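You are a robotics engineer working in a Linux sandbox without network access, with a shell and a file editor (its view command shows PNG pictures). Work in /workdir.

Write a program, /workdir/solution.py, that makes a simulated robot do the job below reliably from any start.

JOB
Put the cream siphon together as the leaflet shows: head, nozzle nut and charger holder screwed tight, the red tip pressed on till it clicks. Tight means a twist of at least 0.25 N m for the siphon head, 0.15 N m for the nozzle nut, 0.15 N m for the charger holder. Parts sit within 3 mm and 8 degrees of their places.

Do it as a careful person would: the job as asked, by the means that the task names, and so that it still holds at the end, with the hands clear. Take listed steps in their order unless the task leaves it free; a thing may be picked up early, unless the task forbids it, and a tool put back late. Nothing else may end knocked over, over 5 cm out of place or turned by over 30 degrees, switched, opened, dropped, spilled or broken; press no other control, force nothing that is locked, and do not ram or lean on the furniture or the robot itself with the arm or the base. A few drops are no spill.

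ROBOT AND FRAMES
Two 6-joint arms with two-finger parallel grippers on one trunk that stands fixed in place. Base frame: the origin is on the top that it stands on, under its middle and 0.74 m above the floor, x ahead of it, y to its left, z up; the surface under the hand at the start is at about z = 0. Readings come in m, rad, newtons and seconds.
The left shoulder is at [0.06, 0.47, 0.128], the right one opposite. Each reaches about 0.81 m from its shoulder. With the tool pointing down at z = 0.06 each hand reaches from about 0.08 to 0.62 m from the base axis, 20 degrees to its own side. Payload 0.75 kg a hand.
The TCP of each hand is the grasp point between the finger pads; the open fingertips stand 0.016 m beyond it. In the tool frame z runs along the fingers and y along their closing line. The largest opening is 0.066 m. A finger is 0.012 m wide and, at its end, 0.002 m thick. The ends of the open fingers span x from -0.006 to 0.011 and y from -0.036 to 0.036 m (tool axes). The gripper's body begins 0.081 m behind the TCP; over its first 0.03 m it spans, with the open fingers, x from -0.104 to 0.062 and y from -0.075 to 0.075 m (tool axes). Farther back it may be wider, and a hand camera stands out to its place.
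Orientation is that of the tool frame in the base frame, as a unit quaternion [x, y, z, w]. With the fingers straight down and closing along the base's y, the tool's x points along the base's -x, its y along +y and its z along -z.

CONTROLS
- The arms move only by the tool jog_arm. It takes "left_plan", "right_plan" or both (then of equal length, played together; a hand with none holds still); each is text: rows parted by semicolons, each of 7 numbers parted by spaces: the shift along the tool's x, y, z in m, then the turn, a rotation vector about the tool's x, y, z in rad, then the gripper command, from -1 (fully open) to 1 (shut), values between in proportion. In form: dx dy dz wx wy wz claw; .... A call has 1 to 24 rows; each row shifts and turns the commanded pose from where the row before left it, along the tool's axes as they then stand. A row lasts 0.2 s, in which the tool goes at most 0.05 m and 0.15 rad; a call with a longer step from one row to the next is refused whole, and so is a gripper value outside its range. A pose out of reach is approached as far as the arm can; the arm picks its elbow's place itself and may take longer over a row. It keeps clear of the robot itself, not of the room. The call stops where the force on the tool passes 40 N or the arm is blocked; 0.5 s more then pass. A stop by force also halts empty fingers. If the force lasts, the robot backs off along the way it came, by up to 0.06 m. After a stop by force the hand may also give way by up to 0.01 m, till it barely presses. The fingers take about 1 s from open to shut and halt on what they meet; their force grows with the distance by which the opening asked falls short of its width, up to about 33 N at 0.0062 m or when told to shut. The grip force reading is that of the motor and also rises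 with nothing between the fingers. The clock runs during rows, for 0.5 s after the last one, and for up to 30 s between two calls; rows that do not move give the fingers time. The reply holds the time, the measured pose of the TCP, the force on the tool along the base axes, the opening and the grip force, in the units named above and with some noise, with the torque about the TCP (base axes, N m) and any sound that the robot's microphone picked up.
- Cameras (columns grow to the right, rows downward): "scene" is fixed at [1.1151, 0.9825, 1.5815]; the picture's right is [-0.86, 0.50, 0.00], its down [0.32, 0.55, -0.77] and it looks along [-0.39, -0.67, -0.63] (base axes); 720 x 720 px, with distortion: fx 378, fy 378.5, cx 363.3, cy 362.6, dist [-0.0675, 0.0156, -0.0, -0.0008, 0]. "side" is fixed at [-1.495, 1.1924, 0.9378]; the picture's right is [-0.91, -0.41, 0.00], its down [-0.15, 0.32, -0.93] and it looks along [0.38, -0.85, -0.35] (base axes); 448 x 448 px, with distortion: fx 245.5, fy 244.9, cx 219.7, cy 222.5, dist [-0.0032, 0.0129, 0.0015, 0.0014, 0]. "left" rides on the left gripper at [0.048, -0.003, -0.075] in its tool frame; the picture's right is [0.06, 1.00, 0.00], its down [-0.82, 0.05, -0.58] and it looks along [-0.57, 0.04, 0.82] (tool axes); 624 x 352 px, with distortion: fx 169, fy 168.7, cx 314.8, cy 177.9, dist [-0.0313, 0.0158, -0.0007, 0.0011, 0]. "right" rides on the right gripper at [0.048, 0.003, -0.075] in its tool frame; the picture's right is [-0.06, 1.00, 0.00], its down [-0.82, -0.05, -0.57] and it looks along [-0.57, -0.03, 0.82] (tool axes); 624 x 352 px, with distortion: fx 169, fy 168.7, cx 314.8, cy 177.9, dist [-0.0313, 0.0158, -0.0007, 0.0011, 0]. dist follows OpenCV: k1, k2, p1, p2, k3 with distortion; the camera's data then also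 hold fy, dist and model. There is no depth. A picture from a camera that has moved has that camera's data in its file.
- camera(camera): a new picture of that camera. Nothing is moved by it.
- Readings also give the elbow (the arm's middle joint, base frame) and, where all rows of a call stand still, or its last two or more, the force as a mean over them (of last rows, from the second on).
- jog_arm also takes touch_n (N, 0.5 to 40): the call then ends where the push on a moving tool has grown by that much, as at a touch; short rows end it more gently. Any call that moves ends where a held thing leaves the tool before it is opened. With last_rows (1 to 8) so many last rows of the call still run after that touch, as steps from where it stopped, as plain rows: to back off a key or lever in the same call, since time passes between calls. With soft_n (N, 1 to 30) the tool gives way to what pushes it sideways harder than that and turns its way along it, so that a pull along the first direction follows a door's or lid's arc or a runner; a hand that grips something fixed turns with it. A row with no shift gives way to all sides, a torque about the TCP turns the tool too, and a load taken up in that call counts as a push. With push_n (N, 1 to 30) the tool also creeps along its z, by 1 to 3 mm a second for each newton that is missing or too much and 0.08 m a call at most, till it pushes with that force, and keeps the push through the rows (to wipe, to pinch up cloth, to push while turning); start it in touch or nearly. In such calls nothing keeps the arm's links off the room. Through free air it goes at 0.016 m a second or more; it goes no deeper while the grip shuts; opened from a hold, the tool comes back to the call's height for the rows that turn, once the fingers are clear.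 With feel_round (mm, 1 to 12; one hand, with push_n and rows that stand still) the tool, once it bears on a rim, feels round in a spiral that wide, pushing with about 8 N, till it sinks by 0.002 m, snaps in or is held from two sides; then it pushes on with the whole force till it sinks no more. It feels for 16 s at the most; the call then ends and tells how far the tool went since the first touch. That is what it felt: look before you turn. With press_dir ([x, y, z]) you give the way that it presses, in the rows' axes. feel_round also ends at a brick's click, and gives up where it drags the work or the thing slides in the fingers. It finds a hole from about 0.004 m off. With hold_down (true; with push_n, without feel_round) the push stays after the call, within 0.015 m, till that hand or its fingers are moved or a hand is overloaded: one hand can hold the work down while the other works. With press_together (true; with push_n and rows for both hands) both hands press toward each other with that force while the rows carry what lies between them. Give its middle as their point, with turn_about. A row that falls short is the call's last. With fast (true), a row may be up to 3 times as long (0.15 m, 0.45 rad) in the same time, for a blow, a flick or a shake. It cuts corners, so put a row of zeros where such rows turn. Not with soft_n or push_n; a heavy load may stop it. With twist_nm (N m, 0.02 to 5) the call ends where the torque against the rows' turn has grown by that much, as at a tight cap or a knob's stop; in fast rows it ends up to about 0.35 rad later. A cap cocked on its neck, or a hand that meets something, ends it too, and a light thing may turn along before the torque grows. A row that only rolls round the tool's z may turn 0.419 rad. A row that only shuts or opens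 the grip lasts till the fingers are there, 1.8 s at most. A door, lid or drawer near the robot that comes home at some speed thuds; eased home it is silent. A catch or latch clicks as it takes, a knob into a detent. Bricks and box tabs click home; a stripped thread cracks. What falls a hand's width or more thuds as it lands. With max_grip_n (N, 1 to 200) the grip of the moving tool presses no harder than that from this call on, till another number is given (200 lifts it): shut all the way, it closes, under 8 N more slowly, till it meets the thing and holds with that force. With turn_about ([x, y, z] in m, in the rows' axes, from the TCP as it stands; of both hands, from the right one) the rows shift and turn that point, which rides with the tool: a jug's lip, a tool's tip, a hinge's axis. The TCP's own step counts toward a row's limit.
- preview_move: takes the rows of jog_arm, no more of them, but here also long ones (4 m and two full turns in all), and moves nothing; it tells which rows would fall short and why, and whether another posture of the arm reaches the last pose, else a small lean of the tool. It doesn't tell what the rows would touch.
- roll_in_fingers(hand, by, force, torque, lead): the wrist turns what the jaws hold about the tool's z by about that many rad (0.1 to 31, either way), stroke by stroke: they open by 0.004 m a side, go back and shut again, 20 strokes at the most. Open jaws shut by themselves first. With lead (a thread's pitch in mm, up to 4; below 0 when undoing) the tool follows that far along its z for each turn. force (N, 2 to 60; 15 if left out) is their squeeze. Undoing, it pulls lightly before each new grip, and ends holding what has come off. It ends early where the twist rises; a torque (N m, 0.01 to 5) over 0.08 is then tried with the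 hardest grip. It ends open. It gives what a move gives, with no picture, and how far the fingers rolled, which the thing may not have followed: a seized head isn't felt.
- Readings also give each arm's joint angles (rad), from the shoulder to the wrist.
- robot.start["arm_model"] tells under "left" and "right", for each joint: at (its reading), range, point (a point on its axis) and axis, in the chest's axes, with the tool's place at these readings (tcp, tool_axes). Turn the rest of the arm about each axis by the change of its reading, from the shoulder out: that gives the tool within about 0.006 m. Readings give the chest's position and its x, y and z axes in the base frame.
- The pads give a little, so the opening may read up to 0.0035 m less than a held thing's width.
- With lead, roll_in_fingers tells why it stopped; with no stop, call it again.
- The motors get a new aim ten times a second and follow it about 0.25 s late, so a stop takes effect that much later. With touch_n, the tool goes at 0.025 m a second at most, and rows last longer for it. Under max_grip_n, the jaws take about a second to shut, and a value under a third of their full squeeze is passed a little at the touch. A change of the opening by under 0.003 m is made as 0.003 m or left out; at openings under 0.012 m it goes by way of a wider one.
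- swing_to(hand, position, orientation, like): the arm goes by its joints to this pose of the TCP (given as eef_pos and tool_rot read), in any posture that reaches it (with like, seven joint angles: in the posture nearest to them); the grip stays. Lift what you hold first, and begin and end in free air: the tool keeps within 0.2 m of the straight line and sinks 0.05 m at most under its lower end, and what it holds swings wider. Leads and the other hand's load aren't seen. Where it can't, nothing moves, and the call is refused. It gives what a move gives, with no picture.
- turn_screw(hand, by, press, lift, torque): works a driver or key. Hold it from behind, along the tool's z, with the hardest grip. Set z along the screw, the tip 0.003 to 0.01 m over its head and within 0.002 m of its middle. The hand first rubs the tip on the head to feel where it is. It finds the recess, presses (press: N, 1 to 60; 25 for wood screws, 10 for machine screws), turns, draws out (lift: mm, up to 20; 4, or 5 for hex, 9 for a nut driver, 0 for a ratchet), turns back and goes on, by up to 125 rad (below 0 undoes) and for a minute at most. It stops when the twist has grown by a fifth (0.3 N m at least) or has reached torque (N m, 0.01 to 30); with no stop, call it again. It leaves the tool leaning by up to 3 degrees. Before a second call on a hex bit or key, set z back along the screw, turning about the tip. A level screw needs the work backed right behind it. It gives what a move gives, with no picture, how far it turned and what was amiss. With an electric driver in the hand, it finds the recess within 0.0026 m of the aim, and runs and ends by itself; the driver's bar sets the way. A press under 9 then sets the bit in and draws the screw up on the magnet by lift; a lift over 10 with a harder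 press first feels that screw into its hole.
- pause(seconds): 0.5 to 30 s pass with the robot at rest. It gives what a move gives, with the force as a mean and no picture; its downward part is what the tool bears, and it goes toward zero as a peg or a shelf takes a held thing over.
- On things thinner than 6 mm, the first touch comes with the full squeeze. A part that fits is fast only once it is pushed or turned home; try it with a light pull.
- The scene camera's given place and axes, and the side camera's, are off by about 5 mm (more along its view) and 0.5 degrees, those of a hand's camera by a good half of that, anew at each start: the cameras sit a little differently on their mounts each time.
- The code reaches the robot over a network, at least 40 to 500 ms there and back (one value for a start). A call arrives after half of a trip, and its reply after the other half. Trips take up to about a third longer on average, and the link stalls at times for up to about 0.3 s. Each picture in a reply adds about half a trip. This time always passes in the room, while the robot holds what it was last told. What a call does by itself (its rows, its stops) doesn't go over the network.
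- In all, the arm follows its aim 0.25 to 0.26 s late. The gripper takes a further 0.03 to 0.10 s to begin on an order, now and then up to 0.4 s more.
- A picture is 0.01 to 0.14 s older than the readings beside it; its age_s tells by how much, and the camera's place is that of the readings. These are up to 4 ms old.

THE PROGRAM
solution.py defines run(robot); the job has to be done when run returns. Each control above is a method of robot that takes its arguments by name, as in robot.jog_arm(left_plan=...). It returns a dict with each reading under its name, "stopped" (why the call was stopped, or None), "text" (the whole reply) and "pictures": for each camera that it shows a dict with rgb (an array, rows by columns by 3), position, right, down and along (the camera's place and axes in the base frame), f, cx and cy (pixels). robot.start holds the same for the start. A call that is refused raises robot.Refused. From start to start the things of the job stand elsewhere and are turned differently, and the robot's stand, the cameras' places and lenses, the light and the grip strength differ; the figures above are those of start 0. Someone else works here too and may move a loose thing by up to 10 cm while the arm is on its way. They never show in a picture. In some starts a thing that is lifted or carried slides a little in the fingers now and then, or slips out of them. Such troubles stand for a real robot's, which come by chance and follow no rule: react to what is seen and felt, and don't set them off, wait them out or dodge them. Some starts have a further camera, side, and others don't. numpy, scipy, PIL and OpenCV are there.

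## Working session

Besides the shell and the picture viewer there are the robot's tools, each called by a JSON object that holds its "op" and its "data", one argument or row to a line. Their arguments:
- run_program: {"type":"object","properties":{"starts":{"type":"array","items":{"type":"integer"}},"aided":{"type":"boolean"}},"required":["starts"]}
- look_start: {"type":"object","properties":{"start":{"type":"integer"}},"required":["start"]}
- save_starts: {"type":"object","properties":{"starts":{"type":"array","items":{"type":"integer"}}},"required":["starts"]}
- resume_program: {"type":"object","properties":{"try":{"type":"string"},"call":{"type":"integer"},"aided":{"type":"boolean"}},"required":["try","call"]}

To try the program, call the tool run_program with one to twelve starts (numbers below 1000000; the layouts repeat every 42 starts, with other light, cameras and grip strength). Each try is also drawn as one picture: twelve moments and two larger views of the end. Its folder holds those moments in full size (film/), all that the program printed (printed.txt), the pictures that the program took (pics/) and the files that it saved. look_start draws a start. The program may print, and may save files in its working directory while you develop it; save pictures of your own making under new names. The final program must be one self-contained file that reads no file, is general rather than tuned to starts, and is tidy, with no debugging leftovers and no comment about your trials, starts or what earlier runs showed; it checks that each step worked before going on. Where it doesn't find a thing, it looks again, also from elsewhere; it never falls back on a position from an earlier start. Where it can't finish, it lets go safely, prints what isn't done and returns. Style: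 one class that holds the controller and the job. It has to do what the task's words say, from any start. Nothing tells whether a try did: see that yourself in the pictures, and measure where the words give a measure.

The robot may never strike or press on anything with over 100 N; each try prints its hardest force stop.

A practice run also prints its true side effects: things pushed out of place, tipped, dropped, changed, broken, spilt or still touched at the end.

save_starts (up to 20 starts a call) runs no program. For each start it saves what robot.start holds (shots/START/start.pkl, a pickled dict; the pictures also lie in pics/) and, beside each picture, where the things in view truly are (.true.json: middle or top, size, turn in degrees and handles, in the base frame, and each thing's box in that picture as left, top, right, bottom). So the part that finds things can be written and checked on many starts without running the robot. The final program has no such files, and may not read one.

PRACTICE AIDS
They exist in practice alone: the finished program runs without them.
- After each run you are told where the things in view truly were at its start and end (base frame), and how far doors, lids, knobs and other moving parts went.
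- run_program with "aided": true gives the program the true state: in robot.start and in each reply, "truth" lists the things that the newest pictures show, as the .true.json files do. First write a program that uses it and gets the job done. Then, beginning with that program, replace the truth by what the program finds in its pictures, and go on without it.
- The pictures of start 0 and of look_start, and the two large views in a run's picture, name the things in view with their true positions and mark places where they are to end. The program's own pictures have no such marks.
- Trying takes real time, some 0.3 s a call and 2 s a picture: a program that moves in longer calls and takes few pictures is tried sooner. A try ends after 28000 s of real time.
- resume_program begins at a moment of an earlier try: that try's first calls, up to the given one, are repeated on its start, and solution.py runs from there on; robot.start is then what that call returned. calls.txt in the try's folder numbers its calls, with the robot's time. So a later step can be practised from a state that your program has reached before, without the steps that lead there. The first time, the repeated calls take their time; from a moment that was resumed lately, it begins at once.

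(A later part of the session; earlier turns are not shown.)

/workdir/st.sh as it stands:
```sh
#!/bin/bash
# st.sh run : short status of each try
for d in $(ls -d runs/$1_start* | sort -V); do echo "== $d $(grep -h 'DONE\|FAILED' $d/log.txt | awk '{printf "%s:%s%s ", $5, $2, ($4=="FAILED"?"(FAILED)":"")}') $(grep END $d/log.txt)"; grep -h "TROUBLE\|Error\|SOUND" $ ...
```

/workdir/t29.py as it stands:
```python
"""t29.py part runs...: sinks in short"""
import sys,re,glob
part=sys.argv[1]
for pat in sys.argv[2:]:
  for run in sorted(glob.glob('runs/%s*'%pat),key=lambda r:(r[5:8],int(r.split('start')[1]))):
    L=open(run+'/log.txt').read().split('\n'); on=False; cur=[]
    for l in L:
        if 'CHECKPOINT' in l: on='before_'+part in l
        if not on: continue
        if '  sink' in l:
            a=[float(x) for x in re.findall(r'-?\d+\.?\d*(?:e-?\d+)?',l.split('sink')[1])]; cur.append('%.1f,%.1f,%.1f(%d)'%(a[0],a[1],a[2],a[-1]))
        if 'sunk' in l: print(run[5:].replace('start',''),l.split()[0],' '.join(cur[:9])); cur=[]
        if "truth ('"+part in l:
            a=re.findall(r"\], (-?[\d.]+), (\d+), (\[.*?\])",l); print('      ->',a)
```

{"op": "run_program", "data": {
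  "starts": [8,11,13,16,17,18,19,20,21,22,23,24],
  "aided": true
}}

```text
start 8: the program ran to its end; ended at 1295 s after 859 calls; force stops 0; side effects: none; picture: runs/028_start8/film.png
truly, at the start (base frame, m): siphon bottle middle [0.414, 0.038, 0.08], turned -13.0 degrees; head gasket middle [0.344, 0.263, 0.016], turned 142.0 degrees; valve piston middle [0.2, 0.025, 0.013], turned 140.0 degrees; gas charger middle [0.418, 0.169, 0.042], turned -98.0 degrees; siphon head middle [0.301, -0.053, 0.033], turned -106.0 degrees; nozzle nut middle [0.318, 0.167, 0.021], turned -24.0 degrees; charger holder middle [0.369, -0.134, 0.023], turned -66.0 degrees; tulip tip middle [0.206, -0.03, 0.013], turned -127.0 degrees; siphon parts board middle [0.347, 0.072, 0.014], turned -83.0 degrees; siphon leaflet middle [0.611, 0.087, 0.133], turned -86.0 degrees
truly, at the end (base frame, m): siphon bottle middle [0.242, 0.097, 0.08], turned 69.0 degrees; head gasket middle [0.241, 0.098, 0.147], turned 134.0 degrees; gas charger middle [0.243, 0.081, 0.202], turned -64.0 degrees; siphon head middle [0.241, 0.107, 0.161], turned -86.0 degrees; nozzle nut middle [0.241, 0.113, 0.192], turned -15.0 degrees; charger holder middle [0.243, 0.081, 0.207], turned -90.0 degrees; tulip tip middle [0.241, 0.113, 0.216], turned 96.0 degrees; green staff t-shirt middle [0.351, 0.529, 0.04], its own corners (two of the hem, then the upper outer ends) [[0.429, 0.43, 0.002], [0.231, 0.53, 0.002], [0.239, 0.514, 0.019], [0.404, 0.537, 0.001]], the middle of its top edge [0.272, 0.575, 0.011], 14% lying open
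holder: the holder does not go onto its seat
tip: the seat of the tip cannot be watched
The siphon is put together.

start 11: the program ran to its end; ended at 2082 s after 1110 calls; force stops 0; side effects: none; picture: runs/028_start11/film.png
truly, at the start (base frame, m): siphon bottle middle [0.327, -0.126, 0.08], turned 72.0 degrees; head gasket middle [0.177, 0.212, 0.016], turned 10.0 degrees; valve piston middle [0.309, 0.118, 0.023], turned 176.0 degrees; gas charger middle [0.269, -0.208, 0.042], turned 19.0 degrees; siphon head middle [0.306, 0.178, 0.033], turned 170.0 degrees; nozzle nut middle [0.132, 0.136, 0.022], turned 29.0 degrees; charger holder middle [0.33, 0.016, 0.024], turned 118.0 degrees; tulip tip middle [0.205, 0.104, 0.019], turned -19.0 degrees; siphon leaflet middle [0.494, -0.034, 0.133], turned -101.0 degrees; siphon parts board middle [0.242, 0.015, 0.014], turned -101.0 degrees; green staff t-shirt middle [0.371, 0.451, 0.04], its own corners (two of the hem, then the upper outer ends) [[0.415, 0.333, 0.002], [0.256, 0.488, 0.002], [0.259, 0.47, 0.019], [0.423, 0.443, 0.001]], the middle of its top edge [0.309, 0.518, 0.011], 14% lying open; coffee filter bag middle [0.716, 0.007, 0.168], turned 91.0 degrees
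truly, at the end (base frame, m): siphon bottle middle [0.205, -0.079, 0.08], turned 83.0 degrees; siphon head middle [0.212, -0.072, 0.161], turned -136.0 degrees; nozzle nut middle [0.217, -0.068, 0.192], turned 87.0 degrees; charger holder middle [0.194, -0.09, 0.207], turned 95.0 degrees; tulip tip middle [0.216, -0.068, 0.216], turned 57.0 degrees; green staff t-shirt middle [0.371, 0.451, 0.04], its own corners (two of the hem, then the upper outer ends) [[0.415, 0.333, 0.002], [0.256, 0.488, 0.002], [0.259, 0.47, 0.019], [0.423, 0.443, 0.001]], the middle of its top edge [0.309, 0.518, 0.011], 14% lying open
truly, parts that move: label printer cover turns from 0 (shut) to 100 (open) degrees: -0 at the start, -0 to -0 on the way, -0 at the end
gasket: the gasket does not sit right
nut: the nut slipped out of the left hand
tip: the seat of the tip cannot be watched
The siphon is put together.

start 13: the program ran to its end; ended at 2463 s after 1630 calls; force stops 0; side effects: none; picture: runs/028_start13/film.png
truly, at the start (base frame, m): siphon bottle middle [0.379, -0.142, 0.08], turned -94.0 degrees; head gasket middle [0.224, -0.145, 0.016], turned 35.0 degrees; valve piston middle [0.166, -0.241, 0.023], turned 131.0 degrees; gas charger middle [0.244, -0.37, 0.032], turned 26.0 degrees; siphon head middle [0.24, 0.181, 0.029], turned -157.0 degrees; nozzle nut middle [0.165, -0.155, 0.021], turned 89.0 degrees; charger holder middle [0.365, -0.065, 0.023], turned -53.0 degrees; tulip tip middle [0.132, -0.332, 0.018], turned -122.0 degrees; siphon parts board middle [0.274, -0.089, 0.014], turned -93.0 degrees; siphon leaflet middle [0.54, -0.121, 0.133], turned -92.0 degrees; green staff t-shirt middle [0.341, 0.365, 0.04], its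 own corners (two of the hem, then the upper outer ends) [[0.402, 0.255, 0.002], [0.223, 0.385, 0.002], [0.228, 0.368, 0.019], [0.394, 0.365, 0.001]], the middle of its top edge [0.271, 0.423, 0.011], 14% lying open
truly, at the end (base frame, m): siphon bottle middle [0.172, -0.057, 0.08], turned -81.0 degrees; siphon head middle [0.167, -0.065, 0.161], turned 60.0 degrees; nozzle nut middle [0.164, -0.07, 0.192], turned -87.0 degrees; charger holder middle [0.18, -0.043, 0.207], turned -41.0 degrees; tulip tip middle [0.164, -0.07, 0.216], turned -140.0 degrees; green staff t-shirt middle [0.341, 0.365, 0.04], its own corners (two of the hem, then the upper outer ends) [[0.402, 0.255, 0.002], [0.223, 0.385, 0.002], [0.228, 0.368, 0.019], [0.394, 0.365, 0.001]], the middle of its top edge [0.271, 0.423, 0.011], 14% lying open; siphon parts board middle [0.275, -0.089, 0.014], turned -93.0 degrees
truly, parts that move: label printer cover turns from 0 (shut) to 100 (open) degrees: -0 at the start, -0 to -0 on the way, -0 at the end; grounds drawer slides from 0 (shut) to 75 (open) mm: 0 at the start, 0 to 0 on the way, 0 at the end
gasket: the gasket does not sit right
gasket: the gasket does not sit right
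gasket: the gasket does not sit right
gasket: the gasket does not sit right
gasket: the gasket does not sit right
charger: the right arm is not in the posture that was planned
charger: the right arm is not in the posture that was planned
holder: the holder does not go onto its seat
The siphon is put together.

start 16: the program ran to its end; ended at 2808 s after 1751 calls; force stops 1, the hardest at 40 N; side effects: none; picture: runs/028_start16/film.png
truly, at the start (base frame, m): siphon bottle middle [0.361, -0.002, 0.08], turned 150.0 degrees; head gasket middle [0.309, 0.196, 0.016], turned 63.0 degrees; valve piston middle [0.263, -0.019, 0.023], turned 156.0 degrees; gas charger middle [0.327, -0.071, 0.042], turned 9.0 degrees; siphon head middle [0.225, 0.071, 0.033], turned -168.0 degrees; nozzle nut middle [0.22, -0.052, 0.021], turned 123.0 degrees; charger holder middle [0.452, -0.019, 0.023], turned 16.0 degrees; tulip tip middle [0.2, -0.131, 0.009], turned -159.0 degrees; siphon parts board middle [0.336, 0.038, 0.014], turned -83.0 degrees; siphon leaflet middle [0.617, 0.012, 0.133], turned -81.0 degrees; green staff t-shirt middle [0.319, 0.501, 0.04], its own corners (two of the hem, then the upper outer ends) [[0.4, 0.405, 0.002], [0.198, 0.497, 0.002], [0.207, 0.481, 0.019], [0.371, 0.511, 0.001]], the middle of its top edge [0.238, 0.544, 0.011], 14% lying open
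truly, at the end (base frame, m): siphon bottle middle [0.368, -0.076, 0.04], turned 153.0 degrees; gas charger middle [0.273, 0.002, 0.019], turned 154.0 degrees; siphon head middle [0.412, -0.008, 0.043], turned 154.0 degrees; nozzle nut middle [0.433, 0.02, 0.045], turned 154.0 degrees; charger holder middle [0.464, -0.018, 0.023], turned 15.0 degrees; tulip tip middle [0.2, -0.131, 0.009], turned -159.0 degrees; green staff t-shirt middle [0.319, 0.501, 0.04], its own corners (two of the hem, then the upper outer ends) [[0.4, 0.405, 0.002], [0.198, 0.497, 0.002], [0.207, 0.481, 0.019], [0.371, 0.511, 0.001]], the middle of its top edge [0.238, 0.544, 0.011], 14% lying open
truly, parts that move: label printer cover turns from 0 (shut) to 100 (open) degrees: -0 at the start, -0 to -0 on the way, -0 at the end
gasket: the gasket does not sit right
gasket: the gasket does not sit right
gasket: the gasket does not sit right
nut: the left arm was stopped on its way
nut: the bottle is nowhere to be seen
nut: the bottle is nowhere to be seen
nut: the bottle is nowhere to be seen
nut: the bottle is nowhere to be seen
nut: the bottle is nowhere to be seen
nut: the bottle is nowhere to be seen
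Not done: nut, charger, holder, tip

start 17: the program ran to its end; ended at 1090 s after 633 calls; force stops 0; side effects: none; picture: runs/028_start17/film.png
truly, at the start (base frame, m): siphon bottle middle [0.384, -0.005, 0.08], turned -46.0 degrees; head gasket middle [0.172, 0.049, 0.012], turned -80.0 degrees; valve piston middle [0.247, -0.156, 0.023], turned 45.0 degrees; gas charger middle [0.416, -0.287, 0.032], turned -87.0 degrees; siphon head middle [0.198, 0.165, 0.033], turned 33.0 degrees; nozzle nut middle [0.161, -0.253, 0.011], turned 23.0 degrees; charger holder middle [0.434, 0.088, 0.024], turned 86.0 degrees; tulip tip middle [0.271, 0.022, 0.019], turned 76.0 degrees; siphon parts board middle [0.333, -0.008, 0.014], turned -80.0 degrees; siphon leaflet middle [0.596, 0.06, 0.133], turned -82.0 degrees; green staff t-shirt middle [0.313, 0.449, 0.04], its own corners (two of the hem, then the upper outer ends) [[0.396, 0.354, 0.002], [0.193, 0.444, 0.002], [0.202, 0.428, 0.019], [0.365, 0.46, 0.001]], the middle of its top edge [0.232, 0.491, 0.011], 14% lying open
truly, at the end (base frame, m): siphon bottle middle [0.162, -0.086, 0.07], turned -8.0 degrees; head gasket middle [0.161, -0.086, 0.14], turned 18.0 degrees; valve piston middle [0.247, -0.156, 0.023], turned 45.0 degrees; gas charger middle [0.416, -0.287, 0.032], turned -87.0 degrees; siphon head middle [0.198, 0.165, 0.033], turned 33.0 degrees; nozzle nut middle [0.161, -0.253, 0.011], turned 23.0 degrees; charger holder middle [0.432, 0.089, 0.023], turned 169.0 degrees; tulip tip middle [0.268, 0.024, 0.019], turned 153.0 degrees; green staff t-shirt middle [0.313, 0.449, 0.04], its own corners (two of the hem, then the upper outer ends) [[0.396, 0.354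, 0.002], [0.193, 0.444, 0.002], [0.202, 0.428, 0.019], [0.365, 0.46, 0.001]], the middle of its top edge [0.232, 0.491, 0.011], 14% lying open
truly, parts that move: label printer cover turns from 0 (shut) to 100 (open) degrees: -0 at the start, -0 to -0 on the way, -0 at the end; grounds drawer slides from 0 (shut) to 75 (open) mm: 0 at the start, 0 to 0 on the way, 0 at the end
gasket: the gasket does not sit right
gasket: the gasket does not sit right
gasket: the gasket does not sit right
gasket: the gasket does not sit right
gasket: the gasket does not sit right
gasket: the gasket does not sit right
gasket: the gasket does not sit right
Not done: gasket, head, piston, nut, charger, holder, tip

start 18: the program ran to its end; ended at 1666 s after 987 calls; force stops 0; side effects: none; picture: runs/028_start18/film.png
truly, at the start (base frame, m): siphon bottle middle [0.328, 0.023, 0.08], turned 53.0 degrees; head gasket middle [0.17, 0.02, 0.016], turned 32.0 degrees; valve piston middle [0.142, -0.186, 0.023], turned 127.0 degrees; gas charger middle [0.247, -0.27, 0.042], turned 3.0 degrees; siphon head middle [0.427, 0.159, 0.033], turned -163.0 degrees; nozzle nut middle [0.137, -0.058, 0.017], turned 166.0 degrees; charger holder middle [0.315, -0.224, 0.023], turned -8.0 degrees; tulip tip middle [0.228, -0.018, 0.019], turned 145.0 degrees; siphon parts board middle [0.302, -0.04, 0.014], turned -99.0 degrees; siphon leaflet middle [0.562, -0.076, 0.133], turned -98.0 degrees; green staff t-shirt middle [0.418, 0.403, 0.04], its own corners (two of the hem, then the upper outer ends) [[0.467, 0.287, 0.002], [0.302, 0.435, 0.002], [0.305, 0.417, 0.019], [0.47, 0.398, 0.001]], the middle of its top edge [0.353, 0.468, 0.011], 14% lying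 open
truly, at the end (base frame, m): siphon bottle middle [0.216, 0.155, 0.08], turned 139.0 degrees; siphon head middle [0.22, 0.164, 0.161], turned -113.0 degrees; nozzle nut middle [0.222, 0.169, 0.192], turned 60.0 degrees; charger holder middle [0.21, 0.14, 0.207], turned -121.0 degrees; tulip tip middle [0.222, 0.169, 0.216], turned 145.0 degrees; green staff t-shirt middle [0.418, 0.403, 0.04], its own corners (two of the hem, then the upper outer ends) [[0.467, 0.287, 0.002], [0.302, 0.435, 0.002], [0.305, 0.417, 0.019], [0.47, 0.398, 0.001]], the middle of its top edge [0.353, 0.468, 0.011], 14% lying open
holder: the holder is nowhere to be seen
tip: the tip does not sit right
tip: no free way for the left arm
The siphon is put together.

start 19: the program ran to its end; ended at 1263 s after 763 calls; force stops 0; side effects: none; picture: runs/028_start19/film.png
truly, at the start (base frame, m): siphon bottle middle [0.332, 0.011, 0.08], turned -138.0 degrees; head gasket middle [0.367, 0.275, 0.016], turned 27.0 degrees; valve piston middle [0.218, 0.22, 0.023], turned -52.0 degrees; gas charger middle [0.385, 0.103, 0.042], turned 154.0 degrees; siphon head middle [0.199, 0.127, 0.033], turned 174.0 degrees; nozzle nut middle [0.198, -0.042, 0.021], turned -95.0 degrees; charger holder middle [0.357, -0.25, 0.013], turned 105.0 degrees; tulip tip middle [0.3, 0.23, 0.019], turned 176.0 degrees; siphon parts board middle [0.32, 0.068, 0.014], turned -88.0 degrees; siphon leaflet middle [0.579, 0.074, 0.133], turned -87.0 degrees; green staff t-shirt middle [0.37, 0.521, 0.04], its own corners (two of the hem, then the upper outer ends) [[0.439, 0.415, 0.002], [0.251, 0.532, 0.002], [0.257, 0.515, 0.019], [0.423, 0.525, 0.001]], the middle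 of its top edge [0.296, 0.573, 0.011], 14% lying open
truly, at the end (base frame, m): siphon bottle middle [0.293, -0.127, 0.08], turned -144.0 degrees; siphon head middle [0.303, -0.126, 0.161], turned -174.0 degrees; nozzle nut middle [0.309, -0.125, 0.192], turned -44.0 degrees; charger holder middle [0.277, -0.129, 0.207], turned -160.0 degrees; tulip tip middle [0.309, -0.125, 0.216], turned 38.0 degrees; green staff t-shirt middle [0.37, 0.521, 0.04], its own corners (two of the hem, then the upper outer ends) [[0.439, 0.415, 0.002], [0.251, 0.532, 0.002], [0.257, 0.515, 0.019], [0.423, 0.525, 0.001]], the middle of its top edge [0.296, 0.573, 0.011], 14% lying open
The siphon is put together.

start 20: the program ran to its end; ended at 1941 s after 1125 calls; force stops 0; side effects: none; picture: runs/028_start20/film.png
truly, at the start (base frame, m): siphon bottle middle [0.215, -0.413, 0.07], turned -121.0 degrees; head gasket middle [0.138, -0.218, 0.016], turned -34.0 degrees; valve piston middle [0.077, -0.199, 0.023], turned 0.0 degrees; gas charger middle [0.221, -0.183, 0.042], turned 55.0 degrees; siphon head middle [0.321, 0.032, 0.033], turned 94.0 degrees; nozzle nut middle [0.157, -0.124, 0.022], turned -83.0 degrees; charger holder middle [0.309, -0.193, 0.024], turned -106.0 degrees; tulip tip middle [0.146, -0.028, 0.019], turned -166.0 degrees; green staff t-shirt middle [0.332, 0.343, 0.04], its own corners (two of the hem, then the upper outer ends) [[0.381, 0.227, 0.002], [0.216, 0.375, 0.002], [0.219, 0.357, 0.019], [0.384, 0.338, 0.001]], the middle of its top edge [0.267, 0.408, 0.011], 14% lying open; siphon parts board middle [0.202, -0.12, 0.014], turned -96.0 degrees; siphon leaflet middle [0.468, -0.118, 0.133], turned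 -99.0 degrees
truly, at the end (base frame, m): siphon bottle middle [0.18, 0.214, 0.03], turned -3.0 degrees; head gasket middle [0.138, -0.218, 0.016], turned -34.0 degrees; valve piston middle [0.077, -0.199, 0.023], turned 0.0 degrees; gas charger middle [0.221, -0.183, 0.042], turned 55.0 degrees; siphon head middle [0.321, 0.032, 0.033], turned 94.0 degrees; nozzle nut middle [0.163, -0.124, 0.021], turned 0.0 degrees; charger holder middle [0.311, -0.194, 0.023], turned -22.0 degrees; tulip tip middle [0.145, -0.025, 0.019], turned 116.0 degrees; green staff t-shirt middle [0.332, 0.343, 0.04], its own corners (two of the hem, then the upper outer ends) [[0.381, 0.227, 0.002], [0.216, 0.375, 0.002], [0.219, 0.358, 0.019], [0.384, 0.338, 0.001]], the middle of its top edge [0.267, 0.408, 0.011], 14% lying open; siphon parts board middle [0.202, -0.12, 0.014], turned -96.0 degrees; siphon leaflet middle [0.468, -0.118, 0.133], turned -99.0 degrees
truly, parts that move: label printer cover turns from 0 (shut) to 100 (open) degrees: -0 at the start, -0 to -0 on the way, -0 at the end; vanilla syrup pump slides from 0 (shut) to 13 (open) mm: -0 at the start, -0 to -0 on the way, -0 at the end; print key of the label printer slides from 0 (shut) to 3 (open) mm: -0 at the start, -0 to -0 on the way, -0 at the end
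bottle: the bottle is nowhere to be seen
bottle: the bottle is nowhere to be seen
bottle: the bottle is nowhere to be seen
bottle: the bottle is nowhere to be seen
bottle: the bottle is nowhere to be seen
bottle: the bottle is nowhere to be seen
bottle: the bottle is nowhere to be seen
Not done: bottle, gasket, head, piston, nut, charger, holder, tip

start 21: the program ran to its end; ended at 1231 s after 824 calls; force stops 0; side effects: none; picture: runs/028_start21/film.png
truly, at the start (base frame, m): siphon bottle middle [0.307, -0.01, 0.08], turned 15.0 degrees; head gasket middle [0.161, -0.055, 0.016], turned 37.0 degrees; valve piston middle [0.305, 0.086, 0.023], turned 48.0 degrees; gas charger middle [0.263, -0.108, 0.042], turned 40.0 degrees; siphon head middle [0.324, 0.221, 0.033], turned -109.0 degrees; nozzle nut middle [0.21, 0.002, 0.022], turned 59.0 degrees; charger holder middle [0.342, -0.091, 0.024], turned -3.0 degrees; tulip tip middle [0.287, 0.136, 0.019], turned -49.0 degrees; siphon parts board middle [0.25, -0.013, 0.014], turned -98.0 degrees; siphon leaflet middle [0.522, -0.064, 0.133], turned -103.0 degrees; green staff t-shirt middle [0.422, 0.426, 0.04], its own corners (two of the hem, then the upper outer ends) [[0.46, 0.306, 0.002], [0.309, 0.468, 0.002], [0.311, 0.451, 0.019], [0.474, 0.416, 0.001]], the middle of its top edge [0.364, 0.497, 0.011], 14% lying open
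truly, at the end (base frame, m): siphon bottle middle [0.223, 0.07, 0.08], turned 33.0 degrees; gas charger middle [0.214, 0.056, 0.202], turned -158.0 degrees; siphon head middle [0.228, 0.078, 0.161], turned -122.0 degrees; nozzle nut middle [0.231, 0.083, 0.192], turned 83.0 degrees; charger holder middle [0.214, 0.056, 0.207], turned -102.0 degrees; tulip tip middle [0.231, 0.083, 0.216], turned 108.0 degrees; green staff t-shirt middle [0.422, 0.426, 0.04], its own corners (two of the hem, then the upper outer ends) [[0.46, 0.306, 0.002], [0.309, 0.468, 0.002], [0.311, 0.451, 0.019], [0.474, 0.416, 0.001]], the middle of its top edge [0.364, 0.497, 0.011], 14% lying open
truly, parts that move: label printer cover turns from 0 (shut) to 100 (open) degrees: -0 at the start, -0 to -0 on the way, -0 at the end
The siphon is put together.

start 22: the program ran to its end; ended at 1236 s after 776 calls; force stops 0; side effects: none; picture: runs/028_start22/film.png
truly, at the start (base frame, m): siphon bottle middle [0.402, 0.055, 0.08], turned 46.0 degrees; head gasket middle [0.215, 0.22, 0.016], turned 11.0 degrees; valve piston middle [0.309, 0.22, 0.023], turned -110.0 degrees; gas charger middle [0.191, -0.258, 0.032], turned 114.0 degrees; siphon head middle [0.425, 0.153, 0.033], turned 14.0 degrees; nozzle nut middle [0.203, -0.038, 0.022], turned 151.0 degrees; charger holder middle [0.224, -0.185, 0.024], turned -71.0 degrees; tulip tip middle [0.158, -0.056, 0.019], turned 23.0 degrees; siphon parts board middle [0.279, 0.007, 0.014], turned -104.0 degrees; siphon leaflet middle [0.546, -0.058, 0.133], turned -104.0 degrees; green staff t-shirt middle [0.449, 0.432, 0.04], its own corners (two of the hem, then the upper outer ends) [[0.485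, 0.311, 0.002], [0.337, 0.476, 0.002], [0.339, 0.458, 0.019], [0.501, 0.421, 0.001]], the middle of its top edge [0.392, 0.503, 0.011], 14% lying open
truly, at the end (base frame, m): siphon bottle middle [0.206, 0.088, 0.08], turned 13.0 degrees; head gasket middle [0.206, 0.088, 0.148], turned 13.0 degrees; siphon head middle [0.2, 0.096, 0.161], turned -56.0 degrees; nozzle nut middle [0.197, 0.101, 0.192], turned -66.0 degrees; charger holder middle [0.215, 0.075, 0.207], turned -80.0 degrees; tulip tip middle [0.197, 0.101, 0.216], turned 126.0 degrees; green staff t-shirt middle [0.449, 0.432, 0.04], its own corners (two of the hem, then the upper outer ends) [[0.485, 0.311, 0.002], [0.337, 0.476, 0.002], [0.339, 0.458, 0.019], [0.501, 0.421, 0.001]], the middle of its top edge [0.392, 0.503, 0.011], 14% lying open
The siphon is put together.

start 23: the program ran to its end; ended at 1106 s after 657 calls; force stops 0; side effects: none; picture: runs/028_start23/film.png
truly, at the start (base frame, m): siphon bottle middle [0.343, -0.136, 0.08], turned 160.0 degrees; head gasket middle [0.233, 0.141, 0.016], turned -164.0 degrees; valve piston middle [0.322, 0.141, 0.005], turned 144.0 degrees; gas charger middle [0.22, -0.016, 0.042], turned -48.0 degrees; siphon head middle [0.317, -0.012, 0.033], turned 154.0 degrees; nozzle nut middle [0.15, 0.04, 0.021], turned 70.0 degrees; charger holder middle [0.291, -0.349, 0.023], turned 50.0 degrees; tulip tip middle [0.176, -0.18, 0.019], turned 162.0 degrees; siphon parts board middle [0.236, -0.111, 0.014], turned -101.0 degrees; siphon leaflet middle [0.499, -0.148, 0.133], turned -101.0 degrees; green staff t-shirt middle [0.379, 0.324, 0.04], its own corners (two of the hem, then the upper outer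 ends) [[0.422, 0.206, 0.002], [0.264, 0.361, 0.002], [0.267, 0.343, 0.019], [0.431, 0.316, 0.001]], the middle of its top edge [0.317, 0.392, 0.011], 14% lying open
truly, at the end (base frame, m): siphon bottle middle [0.213, -0.09, 0.08], turned 174.0 degrees; head gasket middle [0.213, -0.09, 0.151], turned 41.0 degrees; valve piston middle [0.322, 0.141, 0.005], turned 144.0 degrees; gas charger middle [0.221, -0.016, 0.042], turned -48.0 degrees; siphon head middle [0.317, -0.012, 0.033], turned 154.0 degrees; nozzle nut middle [0.15, 0.04, 0.021], turned 70.0 degrees; charger holder middle [0.291, -0.349, 0.023], turned 50.0 degrees; tulip tip middle [0.176, -0.181, 0.019], turned 162.0 degrees; green staff t-shirt middle [0.379, 0.324, 0.04], its own corners (two of the hem, then the upper outer ends) [[0.422, 0.206, 0.002], [0.264, 0.361, 0.002], [0.267, 0.343, 0.019], [0.431, 0.316, 0.001]], the middle of its top edge [0.317, 0.392, 0.011], 14% lying open; siphon leaflet middle [0.499, -0.148, 0.133], turned -101.0 degrees; siphon parts board middle [0.236, -0.111, 0.014], turned -101.0 degrees
truly, parts that move: label printer cover turns from 0 (shut) to 100 (open) degrees: -0 at the start, -0 to -0 on the way, -0 at the end
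gasket: the gasket does not sit right
gasket: the gasket does not sit right
gasket: the gasket does not sit right
gasket: the gasket does not sit right
gasket: the gasket does not sit right
gasket: the gasket does not sit right
gasket: the gasket does not sit right
Not done: gasket, head, piston, nut, charger, holder, tip

start 24: the program ran to its end; ended at 1535 s after 966 calls; force stops 0; side effects: none; picture: runs/028_start24/film.png
truly, at the start (base frame, m): siphon bottle middle [0.322, 0.124, 0.08], turned -35.0 degrees; head gasket middle [0.141, 0.016, 0.012], turned -175.0 degrees; valve piston middle [0.142, -0.05, 0.013], turned -73.0 degrees; gas charger middle [0.31, -0.033, 0.042], turned -23.0 degrees; siphon head middle [0.38, 0.285, 0.033], turned 112.0 degrees; nozzle nut middle [0.169, -0.142, 0.021], turned 93.0 degrees; charger holder middle [0.272, 0.027, 0.023], turned 50.0 degrees; tulip tip middle [0.287, 0.248, 0.019], turned 150.0 degrees; green staff t-shirt middle [0.393, 0.485, 0.04], its own corners (two of the hem, then the upper outer ends) [[0.449, 0.372, 0.002], [0.276, 0.511, 0.002], [0.28, 0.493, 0.019], [0.446, 0.483, 0.001]], the middle of its top edge [0.326, 0.546, 0.011], 14% lying open; siphon parts board middle [0.296, 0.038, 0.014], turned -95.0 degrees; siphon leaflet middle [0.558, -0.004, 0.133], turned -93.0 degrees
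truly, at the end (base frame, m): siphon bottle middle [0.226, -0.064, 0.08], turned -119.0 degrees; head gasket middle [0.226, -0.064, 0.148], turned -64.0 degrees; siphon head middle [0.217, -0.059, 0.161], turned -27.0 degrees; nozzle nut middle [0.212, -0.056, 0.192], turned -178.0 degrees; charger holder middle [0.241, -0.071, 0.207], turned 81.0 degrees; tulip tip middle [0.212, -0.056, 0.216], turned 130.0 degrees; green staff t-shirt middle [0.393, 0.485, 0.04], its own corners (two of the hem, then the upper outer ends) [[0.449, 0.372, 0.002], [0.276, 0.511, 0.002], [0.28, 0.493, 0.019], [0.446, 0.483, 0.001]], the middle of its top edge [0.326, 0.546, 0.011], 14% lying open
gasket: the gasket does not sit right
nut: the right hand missed the nut
nut: the fingers slid off the nut
The siphon is put together.
```

```bash
cd /workdir && python t29.py gasket 028 | cut -c1-170 | head -150
```

```text
028_8 [118 -1.1,-0.4,1.8(1) -0.1,-0.0,-1.1(2) -0.4,-0.7,-4.5(1)
      -> [('146.0', '0', '[0.142, 0.153]'), ('77.0', '0', '[0.01, 0.15]')]
028_11 [126 0.0,-1.1,3.7(2) -1.2,-0.9,3.1(1) -0.2,0.2,-0.8(3) 0.9,0.6,-2.6(2) -0.7,-0.3,-4.0(5) -0.6,-0.1,-3.8(0) -0.7,-0.6,-3.7(5) -0.9,-0.6,-3.9(11) -0.7,-0.4,-4.1(14)
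      -> [('-140.0', '8', '[0.142, 0.161]'), ('87.0', '0', '[0.01, 0.15]')]
      -> [('-140.0', '8', '[0.142, 0.161]'), ('87.0', '0', '[0.01, 0.15]')]
028_11 [193 -0.4,-0.0,0.3(0) 0.3,0.1,-2.5(2) 1.1,1.7,-2.2(0) 0.4,0.6,-5.4(5)
      -> [('-152.0', '4', '[0.144, 0.16]'), ('84.0', '0', '[0.01, 0.15]')]
028_13 [123 0.7,1.2,0.6(2) -0.2,0.4,-2.6(1) 0.4,0.0,-4.2(1) 0.1,-0.0,-4.5(2)
      -> [('-91.0', '8', '[0.142, 0.16]'), ('-76.0', '0', '[0.01, 0.15]')]
      -> [('-91.0', '8', '[0.142, 0.16]'), ('-76.0', '0', '[0.01, 0.15]')]
028_13 [194 -0.0,-0.7,-0.8(1) -0.2,-0.0,-2.0(0) 0.4,0.4,-4.6(3)
      -> [('179.0', '9', '[0.142, 0.16]'), ('-77.0', '0', '[0.01, 0.15]')]
      -> [('179.0', '9', '[0.142, 0.16]'), ('-77.0', '0', '[0.01, 0.15]')]
028_13 [309 -0.6,-0.4,0.7(1) 0.4,0.3,-3.2(1) -0.5,0.3,-4.4(3) -0.7,0.1,-4.4(5) -0.4,0.3,-4.4(8) -0.2,0.6,-4.6(2)
      -> [('-129.0', '8', '[0.142, 0.16]'), ('-77.0', '0', '[0.01, 0.15]')]
      -> [('-129.0', '8', '[0.142, 0.16]'), ('-77.0', '0', '[0.01, 0.15]')]
028_13 [377 0.3,0.1,1.3(2) 0.1,0.4,-2.2(1) -0.5,-0.1,-4.2(-1) -0.3,0.1,-4.2(0) -0.4,0.2,-4.3(4) -0.4,0.1,-4.4(8)
      -> [('-128.0', '7', '[0.142, 0.16]'), ('-77.0', '0', '[0.01, 0.15]')]
      -> [('-128.0', '7', '[0.142, 0.16]'), ('-77.0', '0', '[0.01, 0.15]')]
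028_13 [440 -0.2,-0.0,0.4(1) 0.4,0.8,-3.2(3) -0.4,-0.4,-3.8(2) -0.2,-0.7,-4.8(3)
      -> [('-133.0', '8', '[0.142, 0.16]'), ('-77.0', '0', '[0.01, 0.15]')]
      -> [('-133.0', '8', '[0.142, 0.16]'), ('-77.0', '0', '[0.01, 0.15]')]
028_13 [555 -0.2,0.5,1.3(1) -0.3,-0.0,-0.6(2) -0.5,-0.1,-1.8(1) 0.0,0.1,-4.0(3) 0.0,0.0,-4.0(5) 0.0,0.2,-4.1(6) 0.0,0.1,-4.3(4)
      -> [('177.0', '7', '[0.142, 0.159]'), ('-77.0', '0', '[0.01, 0.15]')]
028_16 [131 0.4,1.5,-1.2(1) -0.1,-0.2,-3.0(0) 0.2,-0.8,-2.7(7) -0.7,0.3,-2.7(-2)
      -> [('158.0', '9', '[0.141, 0.161]'), ('131.0', '0', '[0.01, 0.15]')]
      -> [('158.0', '9', '[0.141, 0.161]'), ('131.0', '0', '[0.01, 0.15]')]
028_16 [201 0.4,-1.5,1.0(-2) -0.1,-0.0,-1.3(2) -0.2,0.5,-3.8(-1) -0.2,0.7,-4.0(2) -0.1,0.5,-5.2(6)
      -> [('149.0', '6', '[0.142, 0.159]'), ('131.0', '0', '[0.01, 0.15]')]
      -> [('149.0', '6', '[0.142, 0.159]'), ('131.0', '0', '[0.01, 0.15]')]
028_16 [324 0.7,0.8,1.7(1) 0.1,0.3,-0.7(0) 0.2,0.0,-3.0(3) -0.2,0.4,-4.4(4) 0.1,0.7,-4.3(5) -0.1,0.8,-4.7(6)
      -> [('136.0', '7', '[0.141, 0.16]'), ('131.0', '0', '[0.01, 0.15]')]
      -> [('136.0', '7', '[0.141, 0.16]'), ('131.0', '0', '[0.01, 0.15]')]
028_16 [391 0.7,0.2,0.0(-3) -0.1,-0.4,-2.6(2) 0.1,0.7,-4.2(-1) 0.1,0.8,-6.6(10)
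      -> [('130.0', '5', '[0.142, 0.158]'), ('132.0', '0', '[0.01, 0.15]')]
028_17 [118 0.3,0.9,1.2(3) 0.5,-0.7,-2.2(3) 0.6,-0.1,-4.9(0)
      -> [('-144.0', '8', '[0.132, 0.15]'), ('-5.0', '0', '[0.0, 0.14]')]
      -> [('-144.0', '8', '[0.132, 0.15]'), ('-5.0', '0', '[0.0, 0.14]')]
028_17 [188 -0.5,0.4,0.3(-2) 0.4,-0.2,-1.8(2) -0.1,-0.5,-4.4(0) 0.7,0.0,-4.6(0)
      -> [('-168.0', '9', '[0.131, 0.151]'), ('-5.0', '0', '[0.0, 0.14]')]
      -> [('-168.0', '9', '[0.131, 0.151]'), ('-5.0', '0', '[0.0, 0.14]')]
028_17 [302 0.8,-0.9,1.8(0) -0.8,0.6,-1.4(2) 0.4,-0.0,-4.8(-1)
      -> [('-121.0', '8', '[0.132, 0.15]'), ('-5.0', '0', '[0.0, 0.14]')]
      -> [('-121.0', '8', '[0.132, 0.15]'), ('-5.0', '0', '[0.0, 0.14]')]
028_17 [365 0.7,-0.6,1.8(2) -0.8,0.0,-1.3(3) 0.4,0.1,-4.7(-1)
      -> [('-154.0', '9', '[0.132, 0.15]'), ('-6.0', '0', '[0.0, 0.14]')]
      -> [('-154.0', '9', '[0.132, 0.15]'), ('-6.0', '0', '[0.0, 0.14]')]
028_17 [431 0.3,0.2,0.2(0) -0.3,0.2,-2.6(1) 0.3,-0.0,-4.2(0) 0.3,-0.0,-4.6(2)
      -> [('-135.0', '9', '[0.131, 0.15]'), ('-8.0', '0', '[0.0, 0.14]')]
      -> [('-135.0', '9', '[0.131, 0.15]'), ('-8.0', '0', '[0.0, 0.14]')]
028_17 [549 0.1,-0.5,-0.1(2) -0.3,-0.5,-2.3(4) 0.1,-0.1,-4.3(0) 0.6,-0.2,-5.5(9)
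      -> [('-104.0', '7', '[0.132, 0.149]'), ('-8.0', '0', '[0.0, 0.14]')]
      -> [('-104.0', '7', '[0.132, 0.149]'), ('-8.0', '0', '[0.0, 0.14]')]
028_17 [626 -0.6,0.0,-0.0(1) -0.3,0.5,-1.4(0) 0.6,-0.6,-3.7(0) 0.7,-0.6,-4.2(2) 0.7,-0.6,-4.4(5) 0.6,-0.1,-5.0(7)
      -> [('18.0', '7', '[0.132, 0.149]'), ('-8.0', '0', '[0.0, 0.14]')]
028_18 [114 -1.1,-0.8,0.6(1) -0.3,-0.3,-1.5(0) -0.5,-0.1,-3.7(1) -0.8,-0.2,-5.8(2)
      -> [('-59.0', '0', '[0.142, 0.153]'), ('147.0', '0', '[0.01, 0.15]')]
028_19 [132 1.8,-1.1,-0.5(2) 1.5,0.1,-3.1(1) -1.4,0.6,-3.2(3) -1.2,0.1,-0.9(-2)
028_19 [146 0.2,0.9,3.2(2) 0.6,-0.2,-0.4(2) 0.9,-0.4,-3.3(4) -0.5,-0.1,-4.4(5) 0.0,-0.2,-4.2(6) 0.0,-0.2,-4.0(8) -0.0,-0.2,-4.1(7) -0.5,0.1,-4.1(1) -0.4,-0.1,-4.2(2)
      -> [('-169.0', '4', '[0.144, 0.158]'), ('-144.0', '0', '[0.01, 0.15]')]
028_21 [131 0.8,-0.4,0.7(1) 0.4,0.0,-3.4(1) -0.5,1.1,-4.0(1) -0.3,0.8,-3.8(4) 0.1,-0.0,-4.1(6) -0.1,-0.2,-4.2(4)
      -> [('64.0', '7', '[0.142, 0.161]'), ('39.0', '0', '[0.01, 0.15]')]
028_22 [128 1.0,-2.1,0.2(3) 0.9,0.5,-1.5(1) 0.8,-0.4,-3.7(0) 0.5,-0.3,-3.7(4) 0.7,-0.0,-5.4(5)
      -> [('19.0', '6', '[0.142, 0.16]'), ('15.0', '0', '[0.01, 0.15]')]
028_23 [123 -0.2,0.1,-0.6(1) 0.2,0.8,-2.5(2) 0.5,1.6,-3.3(-2) 0.7,0.9,-3.7(1) 0.6,0.3,-4.1(5) 0.6,0.3,-4.1(10)
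      -> [('-145.0', '8', '[0.142, 0.161]'), ('171.0', '0', '[0.01, 0.15]')]
      -> [('-145.0', '8', '[0.142, 0.161]'), ('171.0', '0', '[0.01, 0.15]')]
028_23 [200 -1.0,-0.8,0.3(-2) -0.8,0.9,-0.9(0) 0.3,0.2,-3.2(1) 0.5,0.2,-4.9(0)
      -> [('-163.0', '8', '[0.141, 0.161]'), ('173.0', '0', '[0.01, 0.15]')]
      -> [('-163.0', '8', '[0.141, 0.161]'), ('173.0', '0', '[0.01, 0.15]')]
028_23 [318 0.7,0.4,2.0(3) 0.4,0.8,-1.0(4) 0.7,-0.1,-2.6(3) 0.2,-0.6,-3.9(0) 0.5,0.1,-4.3(3) 0.6,0.2,-4.5(9)
      -> [('-112.0', '8', '[0.141, 0.161]'), ('172.0', '0', '[0.01, 0.15]')]
      -> [('-112.0', '8', '[0.141, 0.161]'), ('172.0', '0', '[0.01, 0.15]')]
028_23 [389 -1.5,0.1,1.7(2) -0.3,-0.5,-1.3(1) 0.2,0.1,-4.5(-2)
      -> [('-34.0', '8', '[0.142, 0.161]'), ('173.0', '0', '[0.01, 0.15]')]
      -> [('-34.0', '8', '[0.142, 0.161]'), ('173.0', '0', '[0.01, 0.15]')]
028_23 [464 -1.2,0.3,0.4(2) -0.1,-0.4,-2.1(2) -0.1,-0.0,-3.9(-1) 0.0,0.4,-3.9(0) 0.2,0.6,-4.7(9)
      -> [('-69.0', '7', '[0.141, 0.159]'), ('174.0', '0', '[0.01, 0.15]')]
      -> [('-69.0', '7', '[0.141, 0.159]'), ('174.0', '0', '[0.01, 0.15]')]
028_23 [573 -0.7,-0.2,0.6(2) 0.3,0.0,-4.1(5) -0.1,0.5,-5.0(-3)
      -> [('-44.0', '7', '[0.141, 0.159]'), ('174.0', '0', '[0.01, 0.15]')]
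      -> [('-44.0', '7', '[0.141, 0.159]'), ('174.0', '0', '[0.01, 0.15]')]
028_23 [650 -0.3,0.5,1.2(2) 0.4,-0.8,-0.5(2) 0.2,-0.2,-2.4(3) -0.0,0.0,-4.7(-1)
      -> [('41.0', '9', '[0.142, 0.16]'), ('174.0', '0', '[0.01, 0.15]')]
028_24 [124 -0.6,-0.3,-0.3(2) -0.1,0.6,-2.7(4) 0.1,-0.8,-4.0(2) 0.2,-0.5,-3.7(4) 0.1,0.4,-2.9(-2) 0.6,0.3,-3.4(8)
      -> [('-76.0', '8', '[0.142, 0.16]'), ('-143.0', '0', '[0.01, 0.15]')]
      -> [('-76.0', '8', '[0.142, 0.16]'), ('-143.0', '0', '[0.01, 0.15]')]
028_24 [191 -0.2,-0.9,0.3(2) 0.3,-0.3,-2.1(2) 0.4,0.0,-4.2(1) 0.2,0.1,-4.4(3) 0.2,0.5,-6.0(6)
      -> [('-84.0', '5', '[0.143, 0.159]'), ('-143.0', '0', '[0.01, 0.15]')]
```

```bash
cd /workdir && python t29.py head 028 024 | cut -c1-200 | head -60; ./st.sh 028 14 | grep -v "gasket does not"
```

```text
028_8 [170 -0.4,-0.3,-3.5(1) 0.0,-0.1,-7.8(1) -0.5,0.1,-11.7(-2)
      -> [('-70.0', '0', '[0.144, 0.19]'), ('77.0', '0', '[0.01, 0.15]')]
028_11 [260 -0.1,-0.6,1.0(-4) 0.1,0.1,-2.4(2) -0.3,-0.1,-6.2(1) -0.3,-0.4,-8.7(8) -0.1,-0.8,-8.6(8) -0.1,-0.9,-8.7(11) -0.0,-0.7,-8.8(6) -0.4,0.9,-8.9(0) 0.3,0.6,-8.9(4)
      -> [('-128.0', '0', '[0.144, 0.19]'), ('84.0', '0', '[0.01, 0.15]')]
028_13 [599 -0.8,-0.7,2.1(-4) 0.6,0.5,-1.3(1) 0.9,-0.3,-2.5(1) -0.0,-0.2,-6.9(1) 0.1,0.2,-8.7(1) -1.1,-1.6,-9.8(3)
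      -> [('73.0', '0', '[0.144, 0.19]'), ('-76.0', '0', '[0.01, 0.15]')]
028_16 [444 0.2,1.0,1.4(0) -0.3,0.0,-2.2(0) -0.2,0.2,-5.3(1) -0.1,0.1,-8.3(3) 0.4,-0.3,-8.5(12) 0.3,-0.1,-8.5(16)
      -> [('78.0', '0', '[0.144, 0.19]'), ('132.0', '0', '[0.01, 0.15]')]
028_18 [155 -0.3,0.5,1.2(1) 0.4,-0.4,-0.7(2) 0.3,-0.8,-4.3(2) 0.6,-0.3,-7.7(1) 0.4,-0.1,-8.1(15)
      -> [('-96.0', '0', '[0.144, 0.19]'), ('147.0', '0', '[0.01, 0.15]')]
028_19 [200 -0.2,-0.2,0.5(1) -0.1,0.2,-1.7(1) -0.6,-0.4,-4.8(2) 0.2,-0.6,-8.2(3) 0.6,0.9,-7.9(4) 1.0,1.4,-7.9(7) 1.0,1.3,-7.9(11)
      -> [('-164.0', '0', '[0.144, 0.19]'), ('-143.0', '0', '[0.01, 0.15]')]
028_21 [170 0.3,0.3,-1.4(1) 0.3,-0.6,-2.9(0) -0.4,0.4,-5.6(1) -0.4,-0.3,-7.6(1) -0.7,-1.4,-8.6(13)
      -> [('-106.0', '0', '[0.144, 0.19]'), ('39.0', '0', '[0.01, 0.15]')]
028_22 [181 2.2,-1.0,2.6(0) 1.6,-1.0,1.2(8) -0.9,0.6,-2.6(0) -0.7,0.3,-6.8(1) -1.1,0.6,-8.7(5) 0.7,-0.4,-8.6(15)
      -> [('-46.0', '0', '[0.144, 0.19]'), ('15.0', '0', '[0.01, 0.15]')]
028_24 [236 -0.0,0.2,-4.2(1) 0.2,0.3,-5.7(0) -0.4,-0.1,-8.6(1) -0.2,0.9,-8.8(3) -0.2,0.9,-8.8(1) 0.4,0.4,-8.5(1) -0.0,0.2,-8.7(-1) -0.1,0.2,-8.7(1) -0.3,0.5,-8.6(5)
      -> [('-43.0', '0', '[0.144, 0.19]'), ('-143.0', '0', '[0.01, 0.15]')]
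024_1 [174 0.2,1.1,0.8(1) 0.2,0.7,-0.6(1) 0.1,-0.6,-4.4(1) 0.3,-0.1,-6.0(1) -0.9,-0.5,-7.8(2) -0.1,-0.7,-8.3(1) 0.1,-0.0,-9.7(4)
      -> [('131.0', '0', '[0.134, 0.18]'), ('-127.0', '0', '[0.0, 0.14]')]
024_5 [175 0.0,0.5,1.5(0) 0.5,-0.8,-1.3(0) -0.1,0.3,-5.0(1) -0.7,-0.2,-6.6(0) 0.2,-0.4,-11.2(3)
      -> [('-47.0', '0', '[0.144, 0.19]'), ('-148.0', '0', '[0.01, 0.15]')]
024_6 [204 -1.1,0.3,0.2(0) -0.3,0.6,-0.7(0) 1.3,-0.1,1.1(-3) 0.3,-0.5,1.4(-1) -0.7,-0.5,-1.0(-1) -0.1,0.8,-6.6(0) 1.2,-0.7,-9.5(7) 0.8,-0.3,-9.5(6)
      -> [('-105.0', '0', '[0.144, 0.19]'), ('-74.0', '0', '[0.01, 0.15]')]
024_7 [190 0.2,0.2,-3.5(0) 0.1,-0.4,-5.4(0) 0.0,0.1,-7.4(-2) 0.1,0.2,-7.4(-3) 0.3,0.0,-7.2(0) 0.1,0.1,-7.6(-1) 0.8,0.4,-9.2(5) 0.1,0.1,-9.3(2) 0.3,0.4,-9.3(6)
      -> [('-114.0', '0', '[0.144, 0.19]'), ('104.0', '0', '[0.01, 0.15]')]
024_8 [201 0.3,0.4,-0.4(0) 0.3,0.1,-3.1(0) 0.2,0.3,-11.4(0)
      -> [('-124.0', '0', '[0.144, 0.19]'), ('-47.0', '0', '[0.01, 0.15]')]
024_9 [182 0.7,-0.3,1.0(0) -0.2,-0.0,-3.5(0) -0.4,0.8,-6.4(1) 0.1,0.1,-8.7(1) 0.1,0.2,-8.7(4) 0.4,-0.8,-8.9(15) 0.5,-0.7,-8.9(13)
      -> [('-56.0', '0', '[0.144, 0.19]'), ('-157.0', '0', '[0.01, 0.15]')]
024_10 [170 -0.1,-0.4,3.2(2) -0.1,0.5,1.4(1) 0.3,1.0,-3.0(1) -0.2,0.0,-4.7(2) 0.1,-0.4,-7.4(1) 0.1,-0.3,-8.3(4) 0.1,-1.1,-8.2(7) 0.5,-1.2,-8.3(9) 0.2,-1.1,-8.4(9)
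      -> [('-75.0', '0', '[0.144, 0.19]'), ('-75.0', '0', '[0.01, 0.15]')]
024_12 [202 0.1,0.5,-0.8(-1) -0.0,-0.2,-0.6(0) 0.3,0.6,-6.5(-2) 0.2,0.6,-7.3(1) 0.4,-0.4,-9.1(2) 0.4,-1.1,-9.1(3) 0.4,-0.8,-9.1(7) -0.1,0.5,-9.4(0) 0.1,-0.3,-9.2(1)
      -> [('62.0', '0', '[0.144, 0.19]'), ('-156.0', '0', '[0.01, 0.15]')]
024_13 [267 -0.0,0.2,4.2(0) -0.3,-1.6,0.2(1) 0.3,0.0,-3.8(0) 0.4,0.9,-8.6(-1) 0.6,-0.1,-8.4(2) 0.6,-0.1,-8.6(5) 0.0,-0.0,-8.4(0) -0.1,-0.5,-8.2(0)
      -> [('75.0', '0', '[0.144, 0.19]'), ('-66.0', '0', '[0.01, 0.15]')]
024_14 [225 1.1,1.3,-0.2(0) 1.3,1.0,-0.4(0) -0.6,-0.3,-3.6(0) -0.9,-2.1,-3.0(6) 0.0,-0.3,-7.1(0) -0.2,-0.7,-7.9(2) -0.4,-0.8,-8.6(9) -0.5,-0.8,-8.5(12) -0.5,-0.7,-8.6(6)
      -> [('140.0', '0', '[0.144, 0.19]'), ('24.0', '0', '[0.01, 0.15]')]
024_15 [176 0.2,-0.2,-2.2(0) 0.7,0.4,-8.8(0) 0.6,0.4,-9.0(1) 0.4,0.3,-9.0(-3) 0.3,0.2,-9.0(-3) -0.1,-0.3,-8.8(-1) -0.4,-0.9,-8.8(5) -0.4,-0.9,-8.8(9)
      -> [('-36.0', '0', '[0.144, 0.19]'), ('63.0', '0', '[0.01, 0.15]')]
== runs/028_start8 bottle:150s gasket:215s head:418s piston:493s nut:683s charger:746s holder:1083s tip:1295s  [859 1295s cpu108] END wall 3829
[582 832s cpu79] TROUBLE the holder does not go onto its seat
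[756 1129s cpu95] TROUBLE the seat of the tip cannot be watched
[843 1265s cpu107] SOUND heard: snap
== runs/028_start11 bottle:179s gasket:409s head:997s piston:1083s nut:1450s charger:1536s holder:1816s tip:2082s  [1110 2082s cpu102] END wall 7070
[617 1121s cpu59] TROUBLE the nut slipped out of the left hand
[998 1850s cpu89] TROUBLE the seat of the tip cannot be watched
[1091 2039s cpu101] SOUND heard: snap
== runs/028_start13 bottle:144s gasket:959s head:1524s piston:1596s nut:1808s charger:2006s holder:2334s tip:2463s  [1630 2463s cpu167] END wall 7030
[1219 1815s cpu118] TROUBLE the right arm is not in the posture that was planned
[1229 1825s cpu118] TROUBLE the right arm is not in the posture that was planned
[1404 2089s cpu145] TROUBLE the holder does not go onto its seat
[1614 2431s cpu165] SOUND heard: snap
== runs/028_start16 bottle:151s gasket:672s head:1110s piston:1180s nut:2808s(FAILED)  [1751 2808s cpu148] END wall 6277
[850 1256s cpu89] TROUBLE the left arm was stopped on its way
[1003 1532s cpu100] TROUBLE the bottle is nowhere to be seen
[1179 1833s cpu113] TROUBLE the bottle is nowhere to be seen
[1311 2058s cpu120] TROUBLE the bottle is nowhere to be seen
[1443 2282s cpu128] TROUBLE the bottle is nowhere to be seen
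[1619 2583s cpu140] TROUBLE the bottle is nowhere to be seen
[1751 2808s cpu148] TROUBLE the bottle is nowhere to be seen
== runs/028_start17 bottle:144s gasket:1090s(FAILED)  [633 1090s cpu86] END wall 2409
== runs/028_start18 bottle:148s gasket:217s head:424s piston:502s nut:719s charger:782s holder:1179s tip:1666s  [987 1666s cpu113] END wall 4463
[529 864s cpu62] TROUBLE the holder is nowhere to be seen
[759 1247s cpu87] SOUND heard: thud
[763 1250s cpu88] TROUBLE the tip does not sit right
[838 1400s cpu97] TROUBLE no free way for the left arm
[970 1632s cpu111] SOUND heard: snap
== runs/028_start19 bottle:156s gasket:249s head:492s piston:570s nut:793s charger:862s holder:1104s tip:1263s  [763 1263s cpu82] END wall 3651
[744 1223s cpu80] SOUND heard: snap
== runs/028_start20 bottle:1941s(FAILED)  [1125 1941s cpu107] END wall 3797
[194 370s cpu35] TROUBLE the bottle is nowhere to be seen
[343 626s cpu46] TROUBLE the bottle is nowhere to be seen
[527 937s cpu62] TROUBLE the bottle is nowhere to be seen
[665 1169s cpu72] TROUBLE the bottle is nowhere to be seen
[803 1400s cpu82] TROUBLE the bottle is nowhere to be seen
[987 1710s cpu97] TROUBLE the bottle is nowhere to be seen
[1125 1941s cpu107] TROUBLE the bottle is nowhere to be seen
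== runs/028_start21 bottle:153s gasket:230s head:532s piston:588s nut:791s charger:855s holder:1095s tip:1231s  [824 1231s cpu89] END wall 3826
[807 1200s cpu88] SOUND heard: snap
== runs/028_start22 bottle:153s gasket:249s head:499s piston:576s nut:791s charger:862s holder:1076s tip:1236s  [776 1236s cpu84] END wall 3672
[758 1199s cpu83] SOUND heard: snap
== runs/028_start23 bottle:155s gasket:1106s(FAILED)  [657 1106s cpu87] END wall 2541
== runs/028_start24 bottle:149s gasket:331s head:570s piston:650s nut:1121s charger:1185s holder:1403s tip:1535s  [966 1535s cpu104] END wall 4407
[511 807s cpu66] TROUBLE the right hand missed the nut
[563 900s cpu71] TROUBLE the fingers slid off the nut
[949 1502s cpu103] SOUND heard: snap
```

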